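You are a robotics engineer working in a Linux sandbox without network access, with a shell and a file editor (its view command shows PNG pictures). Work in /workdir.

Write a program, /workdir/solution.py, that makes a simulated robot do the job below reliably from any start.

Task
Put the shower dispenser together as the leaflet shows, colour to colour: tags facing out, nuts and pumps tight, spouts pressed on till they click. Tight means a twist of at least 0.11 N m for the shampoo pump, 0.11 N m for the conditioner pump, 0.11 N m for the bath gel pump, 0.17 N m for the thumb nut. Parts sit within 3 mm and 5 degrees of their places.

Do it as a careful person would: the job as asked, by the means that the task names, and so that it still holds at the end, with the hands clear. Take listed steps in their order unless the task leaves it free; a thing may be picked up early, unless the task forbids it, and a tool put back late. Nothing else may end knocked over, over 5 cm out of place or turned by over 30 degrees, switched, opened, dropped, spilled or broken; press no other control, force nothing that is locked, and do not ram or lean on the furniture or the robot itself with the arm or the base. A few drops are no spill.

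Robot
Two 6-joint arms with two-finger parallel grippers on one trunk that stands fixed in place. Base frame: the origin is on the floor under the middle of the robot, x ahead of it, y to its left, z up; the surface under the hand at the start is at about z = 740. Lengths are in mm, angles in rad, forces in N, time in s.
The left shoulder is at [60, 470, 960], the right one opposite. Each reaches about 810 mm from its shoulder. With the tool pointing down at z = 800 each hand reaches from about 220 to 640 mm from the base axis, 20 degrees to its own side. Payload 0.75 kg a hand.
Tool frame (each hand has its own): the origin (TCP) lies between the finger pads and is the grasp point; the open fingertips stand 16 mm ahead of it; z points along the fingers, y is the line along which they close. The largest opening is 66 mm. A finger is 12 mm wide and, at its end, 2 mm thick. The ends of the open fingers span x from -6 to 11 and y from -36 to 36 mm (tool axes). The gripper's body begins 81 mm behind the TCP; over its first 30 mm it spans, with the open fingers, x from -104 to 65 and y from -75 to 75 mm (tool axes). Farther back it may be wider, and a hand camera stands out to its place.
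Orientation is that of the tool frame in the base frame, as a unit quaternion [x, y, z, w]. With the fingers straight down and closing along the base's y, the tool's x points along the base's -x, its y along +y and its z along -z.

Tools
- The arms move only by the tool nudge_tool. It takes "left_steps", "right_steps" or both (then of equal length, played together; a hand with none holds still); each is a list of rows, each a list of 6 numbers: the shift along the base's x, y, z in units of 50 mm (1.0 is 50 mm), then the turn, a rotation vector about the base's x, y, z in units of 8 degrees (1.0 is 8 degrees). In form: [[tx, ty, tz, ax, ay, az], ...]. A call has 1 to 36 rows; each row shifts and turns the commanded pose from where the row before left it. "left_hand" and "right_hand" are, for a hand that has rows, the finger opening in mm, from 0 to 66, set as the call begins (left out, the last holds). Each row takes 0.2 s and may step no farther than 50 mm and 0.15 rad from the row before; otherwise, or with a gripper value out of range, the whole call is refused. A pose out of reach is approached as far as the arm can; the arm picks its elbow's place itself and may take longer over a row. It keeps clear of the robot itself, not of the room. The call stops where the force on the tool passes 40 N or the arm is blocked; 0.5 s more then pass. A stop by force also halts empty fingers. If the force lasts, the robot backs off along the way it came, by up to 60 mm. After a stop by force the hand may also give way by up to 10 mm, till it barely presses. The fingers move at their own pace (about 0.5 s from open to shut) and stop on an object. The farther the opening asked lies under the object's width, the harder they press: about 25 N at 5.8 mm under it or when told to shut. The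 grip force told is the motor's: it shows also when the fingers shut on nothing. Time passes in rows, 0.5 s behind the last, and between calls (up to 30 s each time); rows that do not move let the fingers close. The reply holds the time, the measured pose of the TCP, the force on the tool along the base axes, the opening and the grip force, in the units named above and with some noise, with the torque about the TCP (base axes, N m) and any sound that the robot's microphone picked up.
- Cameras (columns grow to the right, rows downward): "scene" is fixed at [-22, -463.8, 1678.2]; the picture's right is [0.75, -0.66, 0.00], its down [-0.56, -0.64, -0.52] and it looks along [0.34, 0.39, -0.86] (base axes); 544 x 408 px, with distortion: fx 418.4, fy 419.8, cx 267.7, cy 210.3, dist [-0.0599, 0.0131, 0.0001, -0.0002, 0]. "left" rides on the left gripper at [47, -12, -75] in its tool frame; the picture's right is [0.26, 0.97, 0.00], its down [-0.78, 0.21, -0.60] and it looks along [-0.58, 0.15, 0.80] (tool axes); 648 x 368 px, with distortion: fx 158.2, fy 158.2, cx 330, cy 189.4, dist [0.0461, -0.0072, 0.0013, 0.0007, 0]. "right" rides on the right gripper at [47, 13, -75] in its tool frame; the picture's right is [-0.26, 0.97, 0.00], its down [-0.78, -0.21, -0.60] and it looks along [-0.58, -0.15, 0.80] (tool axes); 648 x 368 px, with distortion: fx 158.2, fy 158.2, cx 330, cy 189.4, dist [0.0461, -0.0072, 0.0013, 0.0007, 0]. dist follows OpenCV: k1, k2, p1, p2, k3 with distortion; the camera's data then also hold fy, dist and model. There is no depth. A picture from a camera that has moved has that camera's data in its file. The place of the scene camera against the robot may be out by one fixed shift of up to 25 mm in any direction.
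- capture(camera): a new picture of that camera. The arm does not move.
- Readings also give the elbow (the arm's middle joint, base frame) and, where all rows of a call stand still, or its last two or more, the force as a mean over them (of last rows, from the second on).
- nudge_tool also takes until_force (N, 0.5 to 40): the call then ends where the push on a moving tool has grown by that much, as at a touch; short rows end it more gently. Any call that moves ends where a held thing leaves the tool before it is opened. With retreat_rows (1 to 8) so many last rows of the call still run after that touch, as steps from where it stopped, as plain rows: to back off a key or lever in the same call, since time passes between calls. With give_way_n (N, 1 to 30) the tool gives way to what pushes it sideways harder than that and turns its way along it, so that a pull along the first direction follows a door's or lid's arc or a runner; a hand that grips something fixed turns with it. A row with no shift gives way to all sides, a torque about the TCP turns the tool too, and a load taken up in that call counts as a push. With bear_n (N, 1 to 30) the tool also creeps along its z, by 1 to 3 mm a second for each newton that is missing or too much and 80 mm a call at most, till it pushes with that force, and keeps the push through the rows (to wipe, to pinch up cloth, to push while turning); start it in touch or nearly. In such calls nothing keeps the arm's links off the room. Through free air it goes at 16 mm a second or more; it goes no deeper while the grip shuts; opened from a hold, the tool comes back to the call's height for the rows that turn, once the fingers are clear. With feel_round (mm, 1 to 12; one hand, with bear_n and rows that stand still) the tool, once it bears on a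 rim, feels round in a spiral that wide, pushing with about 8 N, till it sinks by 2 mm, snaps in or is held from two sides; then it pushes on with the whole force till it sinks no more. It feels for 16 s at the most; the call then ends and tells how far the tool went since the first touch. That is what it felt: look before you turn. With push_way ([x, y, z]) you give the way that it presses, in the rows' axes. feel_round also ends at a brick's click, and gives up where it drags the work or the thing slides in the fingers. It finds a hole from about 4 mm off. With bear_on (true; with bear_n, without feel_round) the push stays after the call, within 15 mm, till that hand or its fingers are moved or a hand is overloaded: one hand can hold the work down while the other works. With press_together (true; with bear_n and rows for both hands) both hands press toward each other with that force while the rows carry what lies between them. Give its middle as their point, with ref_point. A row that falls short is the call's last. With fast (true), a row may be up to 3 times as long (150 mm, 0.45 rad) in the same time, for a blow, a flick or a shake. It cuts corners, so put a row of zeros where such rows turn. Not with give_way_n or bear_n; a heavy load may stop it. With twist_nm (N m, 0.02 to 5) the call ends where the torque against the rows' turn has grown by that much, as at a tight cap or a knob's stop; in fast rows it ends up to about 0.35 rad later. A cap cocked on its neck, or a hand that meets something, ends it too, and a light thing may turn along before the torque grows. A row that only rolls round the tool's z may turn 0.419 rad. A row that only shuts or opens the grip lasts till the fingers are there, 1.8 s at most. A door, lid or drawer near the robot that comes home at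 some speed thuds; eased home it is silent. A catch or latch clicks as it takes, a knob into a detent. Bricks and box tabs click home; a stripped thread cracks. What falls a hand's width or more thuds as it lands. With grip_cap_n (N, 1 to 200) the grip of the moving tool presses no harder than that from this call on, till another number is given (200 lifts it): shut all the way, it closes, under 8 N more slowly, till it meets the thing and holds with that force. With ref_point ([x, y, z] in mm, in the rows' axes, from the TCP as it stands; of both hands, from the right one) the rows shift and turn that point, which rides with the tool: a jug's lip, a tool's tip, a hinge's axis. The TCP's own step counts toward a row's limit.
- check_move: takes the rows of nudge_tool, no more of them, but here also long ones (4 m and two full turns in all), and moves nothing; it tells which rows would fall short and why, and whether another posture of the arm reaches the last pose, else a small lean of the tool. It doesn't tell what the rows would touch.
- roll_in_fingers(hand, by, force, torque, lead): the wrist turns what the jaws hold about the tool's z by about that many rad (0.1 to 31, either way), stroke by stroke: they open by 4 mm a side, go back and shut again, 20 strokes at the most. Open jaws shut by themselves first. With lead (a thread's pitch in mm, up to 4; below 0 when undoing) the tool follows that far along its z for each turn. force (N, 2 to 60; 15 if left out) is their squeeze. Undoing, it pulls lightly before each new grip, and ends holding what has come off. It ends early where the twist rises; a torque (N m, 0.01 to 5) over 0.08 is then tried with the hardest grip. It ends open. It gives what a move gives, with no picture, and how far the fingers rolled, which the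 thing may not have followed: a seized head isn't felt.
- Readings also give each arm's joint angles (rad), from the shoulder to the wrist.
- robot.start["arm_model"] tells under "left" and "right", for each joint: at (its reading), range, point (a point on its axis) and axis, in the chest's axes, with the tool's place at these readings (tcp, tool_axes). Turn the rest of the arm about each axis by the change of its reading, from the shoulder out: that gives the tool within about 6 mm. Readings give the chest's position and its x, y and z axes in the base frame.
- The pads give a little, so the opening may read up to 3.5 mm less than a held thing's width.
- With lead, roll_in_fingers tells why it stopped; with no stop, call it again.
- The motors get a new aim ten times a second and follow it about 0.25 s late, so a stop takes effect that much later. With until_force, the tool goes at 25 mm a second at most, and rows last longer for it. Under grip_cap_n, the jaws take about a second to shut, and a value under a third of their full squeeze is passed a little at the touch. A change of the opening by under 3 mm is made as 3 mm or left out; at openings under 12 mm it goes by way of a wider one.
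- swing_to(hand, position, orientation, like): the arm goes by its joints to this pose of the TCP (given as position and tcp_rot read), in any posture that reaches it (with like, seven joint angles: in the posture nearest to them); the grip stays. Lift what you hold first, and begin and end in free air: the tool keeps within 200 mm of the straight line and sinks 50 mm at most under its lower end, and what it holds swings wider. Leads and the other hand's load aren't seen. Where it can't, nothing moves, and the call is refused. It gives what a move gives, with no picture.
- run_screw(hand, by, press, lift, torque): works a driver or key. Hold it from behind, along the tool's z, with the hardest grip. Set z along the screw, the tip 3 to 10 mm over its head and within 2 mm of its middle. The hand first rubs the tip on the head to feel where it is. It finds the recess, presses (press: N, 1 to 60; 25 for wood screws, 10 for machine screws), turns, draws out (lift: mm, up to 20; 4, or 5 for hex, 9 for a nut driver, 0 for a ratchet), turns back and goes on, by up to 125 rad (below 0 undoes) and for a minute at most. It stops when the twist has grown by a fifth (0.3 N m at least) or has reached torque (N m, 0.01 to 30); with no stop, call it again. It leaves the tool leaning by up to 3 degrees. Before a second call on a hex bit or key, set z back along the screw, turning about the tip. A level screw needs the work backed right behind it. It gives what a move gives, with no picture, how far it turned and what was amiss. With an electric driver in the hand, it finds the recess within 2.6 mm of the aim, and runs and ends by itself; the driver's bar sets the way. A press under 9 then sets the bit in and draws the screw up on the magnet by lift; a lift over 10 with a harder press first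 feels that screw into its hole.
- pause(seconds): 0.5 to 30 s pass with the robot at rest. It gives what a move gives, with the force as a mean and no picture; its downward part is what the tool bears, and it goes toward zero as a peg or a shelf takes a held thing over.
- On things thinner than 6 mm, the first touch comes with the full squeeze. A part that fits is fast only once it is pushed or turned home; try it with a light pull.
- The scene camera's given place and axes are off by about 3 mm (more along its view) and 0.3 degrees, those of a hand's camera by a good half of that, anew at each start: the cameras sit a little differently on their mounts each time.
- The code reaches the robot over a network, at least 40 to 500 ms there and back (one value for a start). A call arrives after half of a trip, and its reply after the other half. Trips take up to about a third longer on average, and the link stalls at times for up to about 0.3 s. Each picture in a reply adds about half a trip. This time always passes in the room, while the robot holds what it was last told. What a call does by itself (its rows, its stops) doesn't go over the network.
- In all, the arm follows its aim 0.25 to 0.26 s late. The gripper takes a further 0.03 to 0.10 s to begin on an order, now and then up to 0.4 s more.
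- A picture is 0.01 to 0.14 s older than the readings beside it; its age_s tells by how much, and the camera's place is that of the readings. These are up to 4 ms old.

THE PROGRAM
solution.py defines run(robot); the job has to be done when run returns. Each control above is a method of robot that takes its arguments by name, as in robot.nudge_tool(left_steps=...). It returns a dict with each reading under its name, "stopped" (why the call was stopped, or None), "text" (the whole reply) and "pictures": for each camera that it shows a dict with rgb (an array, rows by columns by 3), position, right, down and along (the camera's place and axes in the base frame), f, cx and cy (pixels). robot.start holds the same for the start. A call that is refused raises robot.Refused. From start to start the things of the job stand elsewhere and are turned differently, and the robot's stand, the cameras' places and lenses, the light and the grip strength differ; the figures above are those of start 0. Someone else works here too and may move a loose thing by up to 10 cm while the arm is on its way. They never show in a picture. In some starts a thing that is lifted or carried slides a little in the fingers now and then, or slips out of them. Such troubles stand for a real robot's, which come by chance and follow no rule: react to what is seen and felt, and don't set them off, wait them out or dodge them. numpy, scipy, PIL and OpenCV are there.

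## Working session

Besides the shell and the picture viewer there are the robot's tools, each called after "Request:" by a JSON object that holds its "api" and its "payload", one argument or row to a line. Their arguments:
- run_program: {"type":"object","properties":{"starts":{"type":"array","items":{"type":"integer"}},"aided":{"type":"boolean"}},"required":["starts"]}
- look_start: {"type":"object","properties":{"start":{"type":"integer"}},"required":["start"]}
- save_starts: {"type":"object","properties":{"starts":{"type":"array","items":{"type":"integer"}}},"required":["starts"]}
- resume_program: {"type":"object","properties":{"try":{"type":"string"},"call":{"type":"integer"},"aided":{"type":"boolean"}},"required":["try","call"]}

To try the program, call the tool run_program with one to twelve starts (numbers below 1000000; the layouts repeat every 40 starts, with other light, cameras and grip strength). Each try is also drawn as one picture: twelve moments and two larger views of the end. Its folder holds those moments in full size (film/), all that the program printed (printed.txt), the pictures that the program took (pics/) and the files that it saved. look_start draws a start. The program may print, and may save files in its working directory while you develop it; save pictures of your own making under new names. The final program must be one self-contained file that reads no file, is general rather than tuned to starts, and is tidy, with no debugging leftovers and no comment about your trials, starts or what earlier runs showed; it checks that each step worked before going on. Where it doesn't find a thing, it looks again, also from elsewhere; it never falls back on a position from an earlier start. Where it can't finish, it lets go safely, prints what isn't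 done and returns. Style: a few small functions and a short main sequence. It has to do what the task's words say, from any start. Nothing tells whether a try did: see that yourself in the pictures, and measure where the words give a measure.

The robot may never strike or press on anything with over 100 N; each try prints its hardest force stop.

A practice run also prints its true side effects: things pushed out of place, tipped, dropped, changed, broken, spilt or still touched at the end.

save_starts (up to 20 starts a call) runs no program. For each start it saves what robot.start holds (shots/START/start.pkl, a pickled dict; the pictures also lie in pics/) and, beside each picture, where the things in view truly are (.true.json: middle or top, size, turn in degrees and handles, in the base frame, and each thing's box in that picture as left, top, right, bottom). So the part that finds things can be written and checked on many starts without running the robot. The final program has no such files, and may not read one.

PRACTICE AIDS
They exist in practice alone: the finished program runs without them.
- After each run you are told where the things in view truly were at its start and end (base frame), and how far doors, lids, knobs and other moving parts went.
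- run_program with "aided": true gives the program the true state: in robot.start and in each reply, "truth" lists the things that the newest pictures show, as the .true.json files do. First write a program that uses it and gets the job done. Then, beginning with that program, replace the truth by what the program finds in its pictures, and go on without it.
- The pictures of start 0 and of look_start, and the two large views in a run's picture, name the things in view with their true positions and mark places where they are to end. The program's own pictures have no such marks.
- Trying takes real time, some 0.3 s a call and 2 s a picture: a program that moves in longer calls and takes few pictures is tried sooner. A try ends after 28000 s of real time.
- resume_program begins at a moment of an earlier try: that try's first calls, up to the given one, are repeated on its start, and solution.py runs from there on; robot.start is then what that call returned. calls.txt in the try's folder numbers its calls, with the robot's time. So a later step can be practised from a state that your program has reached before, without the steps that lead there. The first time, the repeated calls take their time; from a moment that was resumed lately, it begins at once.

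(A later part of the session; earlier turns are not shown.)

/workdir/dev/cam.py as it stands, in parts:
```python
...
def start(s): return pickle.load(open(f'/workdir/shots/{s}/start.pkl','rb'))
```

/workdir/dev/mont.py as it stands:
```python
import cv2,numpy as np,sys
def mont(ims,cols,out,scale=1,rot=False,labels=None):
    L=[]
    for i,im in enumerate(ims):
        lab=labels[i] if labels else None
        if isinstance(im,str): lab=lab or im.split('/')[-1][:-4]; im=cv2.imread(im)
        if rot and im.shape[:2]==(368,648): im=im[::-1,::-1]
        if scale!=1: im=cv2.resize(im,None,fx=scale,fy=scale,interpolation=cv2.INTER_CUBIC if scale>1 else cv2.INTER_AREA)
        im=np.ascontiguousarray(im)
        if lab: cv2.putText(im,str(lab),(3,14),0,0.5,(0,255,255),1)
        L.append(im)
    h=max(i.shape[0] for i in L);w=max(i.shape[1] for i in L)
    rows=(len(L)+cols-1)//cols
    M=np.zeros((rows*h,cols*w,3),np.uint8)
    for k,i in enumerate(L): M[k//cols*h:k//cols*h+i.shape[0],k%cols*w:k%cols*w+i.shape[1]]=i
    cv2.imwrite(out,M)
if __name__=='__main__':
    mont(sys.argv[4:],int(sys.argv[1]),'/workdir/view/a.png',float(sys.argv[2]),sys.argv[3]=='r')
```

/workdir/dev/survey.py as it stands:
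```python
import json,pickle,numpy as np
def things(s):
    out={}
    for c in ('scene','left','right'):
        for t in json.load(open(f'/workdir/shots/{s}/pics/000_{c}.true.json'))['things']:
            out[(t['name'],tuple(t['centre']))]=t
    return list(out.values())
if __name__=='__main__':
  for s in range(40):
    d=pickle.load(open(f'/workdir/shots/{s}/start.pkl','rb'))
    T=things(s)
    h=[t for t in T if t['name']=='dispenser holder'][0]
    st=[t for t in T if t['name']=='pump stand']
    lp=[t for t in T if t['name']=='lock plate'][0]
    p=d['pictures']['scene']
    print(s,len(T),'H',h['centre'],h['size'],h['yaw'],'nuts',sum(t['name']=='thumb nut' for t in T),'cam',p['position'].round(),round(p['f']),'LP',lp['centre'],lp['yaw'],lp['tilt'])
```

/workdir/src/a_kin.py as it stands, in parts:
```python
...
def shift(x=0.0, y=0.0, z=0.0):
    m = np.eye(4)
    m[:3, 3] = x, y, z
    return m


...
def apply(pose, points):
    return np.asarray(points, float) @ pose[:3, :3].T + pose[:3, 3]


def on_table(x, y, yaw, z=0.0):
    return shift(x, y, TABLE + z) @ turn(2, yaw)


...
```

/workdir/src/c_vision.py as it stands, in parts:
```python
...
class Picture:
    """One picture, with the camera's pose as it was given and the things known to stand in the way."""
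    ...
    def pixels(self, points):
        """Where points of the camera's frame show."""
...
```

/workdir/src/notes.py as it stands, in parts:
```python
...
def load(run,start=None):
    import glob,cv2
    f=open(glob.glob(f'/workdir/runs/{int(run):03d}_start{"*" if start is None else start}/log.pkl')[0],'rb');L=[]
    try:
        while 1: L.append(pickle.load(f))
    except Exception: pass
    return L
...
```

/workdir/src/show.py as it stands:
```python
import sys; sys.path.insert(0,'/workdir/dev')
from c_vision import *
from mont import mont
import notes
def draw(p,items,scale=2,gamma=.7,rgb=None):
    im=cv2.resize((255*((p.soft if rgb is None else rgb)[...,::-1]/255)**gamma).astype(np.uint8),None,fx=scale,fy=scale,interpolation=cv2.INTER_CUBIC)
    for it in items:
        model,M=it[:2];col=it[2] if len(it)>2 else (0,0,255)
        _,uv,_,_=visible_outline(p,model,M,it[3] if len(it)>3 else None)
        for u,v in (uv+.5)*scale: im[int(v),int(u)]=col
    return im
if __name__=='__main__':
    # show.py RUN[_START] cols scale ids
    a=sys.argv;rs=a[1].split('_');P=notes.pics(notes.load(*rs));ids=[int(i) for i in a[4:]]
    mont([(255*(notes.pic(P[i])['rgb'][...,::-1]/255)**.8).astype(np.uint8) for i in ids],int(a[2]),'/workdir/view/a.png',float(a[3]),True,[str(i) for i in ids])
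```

View /workdir/start0/pics/000_scene.png

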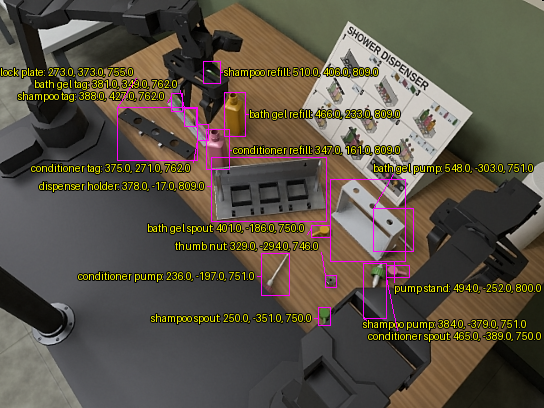

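```bash
cd /workdir; ls shots | head -50; ls shots/3 shots/3/pics; cat shots/3/pics/*scene.true.json | head -150; df -h . ; du -sh runs shots
```

```text
0
1
10
11
12
13
14
15
16
17
18
19
2
20
21
22
23
24
25
26
27
28
29
3
30
31
32
33
34
35
36
37
38
39
4
5
6
7
8
9
shots/3:
pics
start.pkl

shots/3/pics:
000_left.json
000_left.png
000_left.true.json
000_right.json
000_right.png
000_right.true.json
000_scene.json
000_scene.png
000_scene.true.json
{"time_s": 0.0, "things": [{"name": "dispenser holder", "centre": [392.0, -30.0, 809.0], "size": [290.0, 110.0, 138.0], "yaw": -88.0, "tilt": 0, "foot_top_z": [740.0, 878.0], "box": [196, 207, 297, 254]}, {"name": "shampoo refill", "centre": [534.0, 307.0, 809.0], "size": [46.0, 46.0, 138.0], "yaw": -105.0, "tilt": 0, "foot_top_z": [740.0, 878.0], "box": [118, 167, 144, 195]}, {"name": "shampoo tag", "centre": [416.0, 359.0, 762.0], "size": [50.0, 5.0, 34.0], "yaw": -112.0, "tilt": 0, "foot_top_z": [745.0, 779.0], "box": [103, 217, 122, 228]}, {"name": "conditioner refill", "centre": [553.0, -21.0, 809.0], "size": [46.0, 46.0, 138.0], "yaw": 81.0, "tilt": 0, "foot_top_z": [740.0, 878.0], "box": [234, 161, 253, 190]}, {"name": "conditioner tag", "centre": [358.0, 215.0, 762.0], "size": [50.0, 5.0, 34.0], "yaw": -112.0, "tilt": 0, "foot_top_z": [745.0, 779.0]}, {"name": "bath gel refill", "centre": [528.0, 154.0, 809.0], "size": [46.0, 46.0, 138.0], "yaw": 64.0, "tilt": 0, "foot_top_z": [740.0, 878.0], "box": [171, 168, 195, 198]}, {"name": "bath gel tag", "centre": [387.0, 287.0, 762.0], "size": [50.0, 5.0, 34.0], "yaw": -112.0, "tilt": 0, "foot_top_z": [745.0, 779.0], "box": [127, 227, 142, 236]}, {"name": "lock plate", "centre": [276.0, 266.0, 755.0], "size": [284.0, 44.0, 6.0], "yaw": -85.0, "tilt": 0, "foot_top_z": [752.0, 758.0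], "box": [102, 260, 190, 282]}, {"name": "shampoo pump", "centre": [554.0, -160.0, 751.0], "size": [33.0, 33.0, 146.0], "yaw": -162.0, "tilt": 83, "foot_top_z": [726.0, 776.0], "box": [268, 176, 314, 192]}, {"name": "shampoo spout", "centre": [314.0, -464.0, 750.0], "size": [25.0, 51.0, 20.0], "yaw": -21.0, "tilt": 0, "foot_top_z": [740.0, 760.0], "box": [388, 256, 407, 266]}, {"name": "conditioner pump", "centre": [320.0, -212.0, 754.0], "size": [33.0, 33.0, 146.0], "yaw": -38.0, "tilt": 87, "foot_top_z": [734.0, 774.0], "box": [289, 243, 331, 275]}, {"name": "conditioner spout", "centre": [601.0, -341.0, 750.0], "size": [25.0, 51.0, 20.0], "yaw": -151.0, "tilt": 0, "foot_top_z": [740.0, 760.0], "box": [344, 161, 359, 172]}, {"name": "bath gel pump", "centre": [399.0, -525.0, 751.0], "size": [33.0, 33.0, 146.0], "yaw": 158.0, "tilt": 83, "foot_top_z": [726.0, 776.0], "box": [394, 221, 423, 237]}, {"name": "bath gel spout", "centre": [494.0, -493.0, 750.0], "size": [25.0, 51.0, 20.0], "yaw": 67.0, "tilt": 0, "foot_top_z": [740.0, 760.0]}, {"name": "thumb nut", "centre": [284.0, 42.0, 746.0], "size": [25.0, 24.0, 12.0], "yaw": -151.0, "tilt": 0, "foot_top_z": [740.0, 752.0], "box": [216, 266, 225, 275]}, {"name": "thumb nut", "centre": [381.0, -224.0, 746.0], "size": [25.0, 24.0, 12.0], "yaw": -113.0, "tilt": 0, "foot_top_z": [740.0, 752.0], "box": [309, 234, 317, 243]}]}Filesystem      Size  Used Avail Use% Mounted on
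/dev/vda        252G  2.4G   79G   3% /
832M	runs
120M	shots
```

```bash
cd /workdir/src; cat > /tmp/a.py <<'E'
import sys,pickle; sys.path[:0]=['/workdir/src','/workdir/dev']
from e_plan import *
from survey import things
for s in range(40):
    d=pickle.load(open(f'/workdir/shots/{s}/start.pkl','rb'))
    h=[t for t in things(s) if t['name']=='dispenser holder'][0];H=on_table(*h['centre'][:2],h['yaw']*DEG)
    p=Picture(d['pictures']['scene'])
    f=max((Fit([(p,inv(p.given),None)],HOLDER,H@shift(dx,dy),[10,10,.1,.001,.001,.06]) for dx in(-15,0,15) for dy in (-15,0,15)),key=lambda f:f.share)
    print(s,np.round(d['left_position']),np.round(d['right_position']),'cam',p.given[:3,3].round(),'H',h['centre'][:2],h['yaw'],round(f.share,2),gap(H,f.pose)[:2].round())
E
python3 /tmp/a.py; ls ../runs | tr '\n' ' '; cat t_bundle.py | head -70
```

```text
0 [ 278.   83. 1061.] [ 396. -471. 1037.] cam [ -22. -464. 1678.] H [378.0, -17.0] -34.0 0.95 [1. 3.]
1 [ 342.   92. 1045.] [ 396. -471. 1037.] cam [ 158.  103. 1879.] H [409.0, -52.0] 91.0 0.6 [-9.  3.]
2 [ 310.  172. 1080.] [ 398. -127.  966.] cam [ 203.  124. 1893.] H [382.0, 5.0] -101.0 0.86 [  6. -10.]
3 [354.  14. 966.] [ 415. -378. 1029.] cam [  -9. -113. 2199.] H [392.0, -30.0] -88.0 0.75 [-17. -16.]
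4 [ 333.  121. 1040.] [ 332. -123. 1005.] cam [ 202.   61. 1837.] H [432.0, 88.0] -91.0 0.5 [ -5. -12.]
5 [ 326.  137. 1016.] [ 318. -154. 1031.] cam [  96.  286. 1868.] H [388.0, 60.0] -92.0 0.47 [-0. -5.]
6 [ 346.   74. 1025.] [ 311. -169. 1061.] cam [ 129.  -78. 1847.] H [489.0, -42.0] -82.0 0.86 [-20.   2.]
7 [ 278.   84. 1056.] [ 415. -300. 1020.] cam [ 161.  259. 1863.] H [393.0, -50.0] -90.0 0.57 [-22.   6.]
8 [394. 140. 966.] [ 387. -158.  967.] cam [  88.  265. 2172.] H [384.0, 23.0] -84.0 0.79 [-21.   6.]
9 [ 276.   88. 1065.] [ 389. -154.  968.] cam [ 233. -342. 1877.] H [513.0, 4.0] 57.0 0.58 [ 6. 13.]
10 [ 334.  118. 1007.] [ 373. -189.  993.] cam [  13.   10. 2166.] H [383.0, 18.0] -87.0 0.87 [18. -6.]
11 [ 343.  240. 1052.] [ 278.  -84. 1084.] cam [ 265.  171. 1813.] H [443.0, 100.0] -90.0 0.88 [-19.   9.]
12 [344.  81. 968.] [ 320. -152. 1045.] cam [  30. -689. 1944.] H [444.0, 8.0] 9.0 0.5 [  6. -24.]
13 [386. 290. 997.] [350. -48. 967.] cam [ 211.  358. 1870.] H [517.0, 114.0] 176.0 0.81 [-12. -11.]
14 [ 339.  103. 1032.] [ 367. -201. 1044.] cam [  64.  812. 1383.] H [389.0, 65.0] -97.0 0.87 [-11.  21.]
15 [338. 298. 994.] [353. -20. 988.] cam [ -71.  408. 2125.] H [403.0, 133.0] -89.0 0.81 [-14.   5.]
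16 [ 342.   90. 1040.] [ 377. -180.  996.] cam [ -20.   28. 2171.] H [544.0, 57.0] -77.0 0.63 [-14.   8.]
17 [ 336.  114. 1006.] [ 385. -245. 1020.] cam [ 251.  -49. 1873.] H [443.0, -100.0] -90.0 0.93 [4. 2.]
18 [ 372.  423. 1031.] [289.  12. 986.] cam [ 131.   94. 1835.] H [467.0, 97.0] -81.0 0.85 [-18. -10.]
19 [ 301.  186. 1077.] [ 275.  -90. 1069.] cam [  33. -194. 2122.] H [554.0, 25.0] -85.0 0.86 [-16. -13.]
20 [328. 135. 992.] [ 271. -104. 1062.] cam [ 106. -762. 1398.] H [379.0, 42.0] 30.0 0.87 [ -3. -24.]
21 [ 358.  216. 1054.] [ 280.  -76. 1068.] cam [  90.  -78. 1828.] H [417.0, -26.0] -89.0 0.43 [ 3. -6.]
22 [ 320.  152. 1051.] [ 313. -167. 1080.] cam [  90.  -14. 1823.] H [343.0, 100.0] -90.0 0.93 [2. 0.]
23 [ 317.  158. 1029.] [ 394. -140.  968.] cam [  85.  -35. 1820.] H [252.0, -36.0] -91.0 0.97 [-11.  -4.]
24 [ 274.   96. 1079.] [ 360. -214. 1036.] cam [ 186.   -8. 1884.] H [399.0, -62.0] -90.0 0.9 [-10.  -2.]
25 [ 318.  157. 1040.] [ 331. -125. 1029.] cam [ 320.  374. 1759.] H [526.0, 16.0] -90.0 0.81 [ 1. -5.]
26 [ 367.  201. 1037.] [ 371. -193. 1020.] cam [ -55. -287. 2125.] H [514.0, 80.0] -4.0 0.95 [-21.   1.]
27 [ 323.  145. 1040.] [ 328. -131. 1008.] cam [   4. -134. 1845.] H [469.0, 51.0] -13.0 0.9 [-2. 11.]
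28 [ 264.  122. 1086.] [ 369. -197. 1010.] cam [ 198.  241. 1772.] H [379.0, -19.0] -86.0 0.62 [-11.  10.]
29 [ 279.   79. 1086.] [ 353. -225. 1017.] cam [ 227.    6. 1854.] H [599.0, -86.0] -89.0 0.91 [10.  3.]
30 [344.  82. 968.] [ 313. -165. 1077.] cam [ 150. -207. 1836.] H [479.0, -25.0] -124.0 0.69 [  0. -20.]
31 [ 320.  152. 1055.] [ 329. -131. 1020.] cam [ 269. -275. 1807.] H [482.0, -2.0] 7.0 0.74 [  1. -19.]
32 [ 274.   97. 1055.] [ 270. -106. 1068.] cam [  91.  142. 1867.] H [473.0, 10.0] 166.0 0.66 [ 6. 18.]
33 [ 323.  146. 1066.] [ 324. -143. 1052.] cam [ 194.  120. 1854.] H [445.0, 114.0] -94.0 0.54 [ 9. 10.]
34 [343.  86. 967.] [ 316. -160. 1081.] cam [ 135.  141. 1805.] H [473.0, -78.0] -165.0 0.93 [-12.   6.]
35 [340.  97. 989.] [ 302. -185. 1086.] cam [ 168.  113. 1911.] H [468.0, -35.0] 136.0 0.8 [15.  2.]
36 [ 320.  152. 1023.] [ 330. -128. 1021.] cam [ 154.  229. 1770.] H [402.0, -13.0] -91.0 0.7 [13. -5.]
37 [ 348.   66. 1011.] [ 361. -212. 1054.] cam [  58.  123. 2191.] H [441.0, -33.0] -93.0 0.66 [-20.   5.]
38 [ 340.  102. 1030.] [ 333. -120.  989.] cam [ 165.  176. 1825.] H [424.0, -5.0] -92.0 0.49 [-14.  -3.]
39 [392. 146. 967.] [ 310. -171. 1066.] cam [  87.  127. 1868.] H [361.0, -29.0] -90.0 0.96 [-8. 19.]
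002_start1 004_start0 005_start3 006_start44 006_start50 006_start71 007_start50 008_start43 008_start50 009_start50 010_start3 011_start3 012_start3 013_start3 014_start3 015_start3 016_start3 017_start3 018_start3 019_start3 020_start3 021_start3 022_start3 023_start3 024_start3 025_start3 026_start3 027_start3 028_start3 029_start3 from d_arm import *
import notes,pickle,sys
import scipy.sparse as sp
np.set_printoptions(precision=2,suppress=True,linewidth=200)
def holder_s(g):
    R,C=g['row'],g['clip']
    P=[("steel",box(-g['bx'],g['bx'],g['by0'],g['by1'],g['bz']-.3,g['bz'])),("steel",box(-g['bx'],g['bx'],g['wy'],g['by1'],g['bz'],g['wz']))]
    for x,s in product(BAY.values(),(-1,1)):
        o,i=g['po'],g['pi']
        P+=[("black",box(x-o,x+o,R+s*i,R+s*o,g['bz'],g['pz'])),("black",box(x+s*i,x+s*o,R-o,R+o,g['bz'],g['pz'])),("black",box(x+s*g['c1'],x+s*g['c2'],C-g['cy'],C+g['cy'],g['bz'],g['cz']))]
        P+=[("black",box(x+s*g['c0'],x+s*g['c2'],C+t*g['ci'],C+t*g['cy'],g['bz'],g['cz'])) for t in(-1,1)]
    for x in(-g['post'],g['post']): P+=[("bright",lathe([(g['sr'],8),(g['sr'],g['sz'])],x,R,16)),("unseen",lathe([(3,g['sz']),(3,138)],x,R,8))]
    return P
def refill_s(g,c):
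    b=round_square(g['rh0'],g['rr'],g['rz0'])+round_square(g['rh'],g['rr'],g['rz1'])+round_square(g['rh'],g['rr'],g['rz2'])+round_square(g['rh3'],g['rh3']-3,g['rz3'])
    return [(c,np.array(b)),(c,lathe([(g['rn'],g['rz3']),(g['rn'],g['rz4'])]))]
def tag_s(g,c): return [(c,box(-g['tx'],g['tx'],-g['ty'],g['ty'],0,g['tz']))]
def plate_s(g): return [("slate",box(-g['lx'],g['lx'],-g['ly'],g['ly'],g['lz0'],6))]+[("bright",lathe([(g['lr'],6),(g['lr'],6.1)],x)) for x in BAY.values()]+[("black",lathe([(g['ls'],6),(g['ls'],6.1)],x,sides=12)) for x in(-g['post'],g['post'])]
def nut_s(g): return [("steel",lathe([(g['nr'],g['nz']-.3),(g['nr'],g['nz'])])),("black",lathe([(g['nh'],12),(g['nh'],12.1)],sides=12))]
def pump_s(g,c):
    W=([(g['u1'],g['uh']),(g['u1'],g['uz1'])],[(g['u2'],g['uz1']),(g['u2'],g['uz2'])],[(g['u3'],0),(g['u3'],g['uz3']),(g['u4'],g['uz4'])],[(g['u4'],g['uz4']),(g['u4'],g['uz5'])])
    return [(c,lathe([(g['ur'],0),(g['ur'],g['uh'])]))]+[("white",lathe(p,sides=12)) for p in W]
def spout_s(g,c):
    n=apply(shift(z=g['oz'])@turn(0,np.pi/2),lathe([(g['on'],10),(g['on'],g['ol'])],sides=8))
    return [(c,lathe([(g['o1'],0),(g['o1'],g['oz1'])])),(c,lathe([(g['o2'],g['oz1']),(g['o2'],g['oz2'])])),(c,n)]
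def fing_s(g,op):
    P=[]
    for s in(-1,1):
        w=np.r_[box(g['f0'],g['f1'],g['fy0'],g['fy1'],g['fz'],g['fz']),box(g['fa'],g['fa'],g['fay0'],g['fay1'],-45,-45),box(g['fb'],g['fb'],g['fby0'],g['fby1'],-57.4,-57.4)]
        for k,c in enumerate((w,lathe([(10,7.3),(10,26.9)],16.4,-50,12)[:,[0,2,1]],box(-18.9,18.3,7.3,26.9,-81,-56))): P.append(("black",(c+[0,op/2,0])*[1,s,1]))
    return P
G=dict(row=5.5,clip=-45.5,bx=144.5,by0=-54.4,by1=54.6,bz=8,wy=52,wz=86,po=26.7,pi=23.7,pz=27.6,c0=20.2,c1=25.6,c2=28.7,cy=6,ci=3,cz=22,post=128,sr=6.5,sz=122,
 rh0=21.5,rr=8,rz0=1,rh=23,rz1=4,rz2=103,rh3=14,rz3=113,rn=11.8,rz4=137.5,tx=25,ty=2,tz=34,lx=141.5,ly=21.8,lz0=0,lr=13.7,ls=3.7,nr=11.8,nz=11.9,nh=3.3,
 u1=7,uh=17,uz1=25.7,u2=3,uz2=35.5,u3=5.1,uz3=-18.7,u4=2,uz4=-26,uz5=-109.5,ur=16.2,oz=15,on=3.35,ol=37.6,o1=11.2,oz1=15,o2=12,oz2=20,
 f0=-2.4,f1=7.9,fy0=-.2,fy1=1,fz=15.1,fa=19.6,fay0=7.3,fay1=28.7,fb=-28.7,fby0=7.3,fby1=26.9)
K=list(G);g0=np.array([G[k] for k in K],float);gs=np.array([{'bz':.2,'fz':.3,'fy0':.3}.get(k,1.5) for k in K])
COL={'shampoo':'green','conditioner':'pink','bath gel':'yellow'}
def builder(name):
    if name.startswith('fing'): return lambda g:fing_s(g,float(name[4:])),0
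    k=name.split()[-1];c=COL.get(name[:-len(k)-1])
    return {'holder':(holder_s,shift(z=-69)),'refill':(lambda g:refill_s(g,c),shift(z=-69)),'tag':(lambda g:tag_s(g,c),shift(z=-17)),'plate':(plate_s,shift(z=-3)),'nut':(nut_s,shift(z=-6)),'pump':(lambda g:pump_s(g,c),shift(z=37)),'spout':(lambda g:spout_s(g,c),shift(0,13,-10))}.get(k)
def jq(side,r): return np.delete(r[side+"_joint angles"],2)*([1]*6 if side=="right" else [-1,1,1,-1,1,-1])
V=[];poses={}
S=notes.pics(notes.load(16))[:68]+notes.pics(notes.load(28))+notes.pics(notes.load(29))[:13]+notes.pics(notes.load(25))[:4]
mounts={s:[] for s in('left','right')}
for s in S:
    s['p']=Picture(notes.pic(s));mounts[s['cam']].append(inv(forward(s['cam'],jq(s['cam'],s['r'])))@s['p'].given)
mounts={s:moved(m[0],np.median([gap(m[0],x) for x in m],0)) for s,m in mounts.items()}
for s in S:
    side=s['cam'];s['q']=inverse(side,s['p'].given@inv(mounts[side]));s['items']=[];tool=forward(side,s['q']);s['op']=s['r'][side+'_gripper_width']
    for t in s['truth']['things'] if isinstance(s['truth'],dict) else s['truth']:
        b=builder(t['name'])
        if not b: continue
        P=shift(*t['centre'])@turn(2,t['yaw']*DEG)@turn(0,t['tilt']*DEG*(t['tilt']>20))@b[1]
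        held=s['r'][side+'_grasp_force']>5 and norm(P[:2,3]-tool[:2,3])<15 and abs(t['centre'][2]-tool[2,3])<(75 if 'refill' in t['name'] else 45)
        key=(t['name'],*t['centre'],t['yaw'],len(V) if held else 0)
        if key not in poses:
            if 'plate' in t['name'] and t['centre'][2] in(864,865): P[2,3]=861.5
            poses[key]=[P,np.array([3,3,3,.05,.05,.05] if held else [.6,.6,.6,.02,.02,.001] if 'pump' in t['name'] else [.35,.35,.1,.001,.001,.006]),np.zeros(6),len(poses)]
        s['items'].append(key)
    V.append(s)
print(len(V),len(poses))
NC=36
def cam(side,q,c):
    w=weight_torque(q)
    return shift(*SHOULDER[side])@pose_of(c[18:24])@shift(*-SHOULDER[side])@forward(side,q+c[:6]+c[6:12]*w+c[24:30]*np.tanh(w/.1)+c[30:36]*(q-[0,.3,1.3,0,1.2,0]))@mounts[side]@pose_of(c[12:18])
mode=sys.argv[1]
cs=np.r_[np.array([1.2,1.2,1.2,2.5,1.5,2.5])*DEG,np.array([1e-4,.2,.3,.6,.6,1e-4])*DEG,[1.5]*3,[.2*DEG]*3,np.r_[[2]*3,[.3*DEG]*3]*(1 if 'b' in mode else 1e-4),np.full(6,.3*DEG)*(1 if 'l' in mode else 1e-4),np.full(6,.005)*(1 if 'g' in mode else 1e-4)]
cal={s:np.zeros(NC) for s in mounts};cal['left'][:12]=np.array([0,.54,.19,1.2,.76,.94,0,-.03,-.11,-.19,0,0])*DEG;cal['right'][:12]=np.array([-.31,0,.25,.47,-.48,-1.17,0,-.03,.02,-.07,0,0])*DEG
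g=g0.copy();ex=np.zeros((len(V),6));es=np.array([.5]*3+[.15*DEG]*3);nG=len(K);oC=nG;oP=oC+2*NC;oE=oP+6*len(poses);N=oE+6*len(V)
```

```bash
cd /workdir/src; python3 show.py 16 2 1 0 2 8 9 14 15
```

```text
(no output)
```

View /workdir/view/a.png

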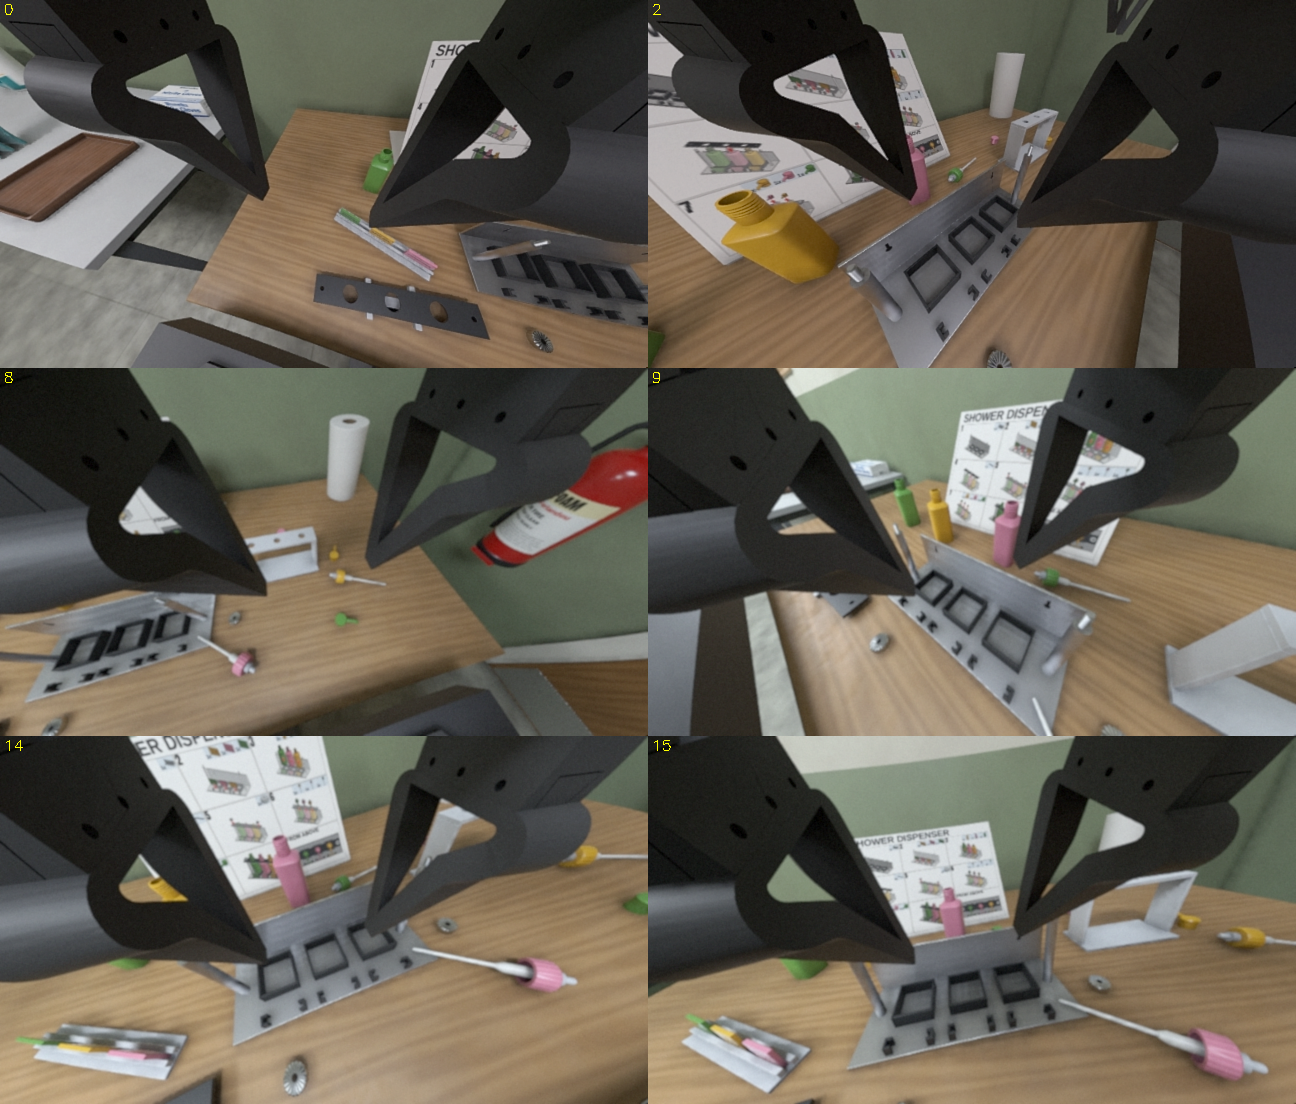

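```bash
cd /workdir/src; cat > /tmp/a.py <<'E'
import sys,pickle; sys.path[:0]=['/workdir/src','/workdir/dev']
from e_plan import *
from mont import mont
X,Y=np.meshgrid(np.arange(950,100,-5.),np.arange(700,-700,-5.),indexing='ij');ims=[]
for s in range(40):
    d=pickle.load(open(f'/workdir/shots/{s}/start.pkl','rb'));p=Picture(d['pictures']['scene'])
    uv=p.pixels(apply(inv(p.given),np.stack([X,Y,X*0+740],-1)));im=cv2.remap(p.soft,uv.astype(np.float32),None,1)[...,::-1].astype(np.uint8).copy()
    for x in(500,700): im[int((950-x)/5),::4]=(255,0,0)
    ims.append(im)
mont(ims,6,'/workdir/view/a.png',1,False,[str(i) for i in range(40)])
E
python3 /tmp/a.py
```

```text
(no output)
```

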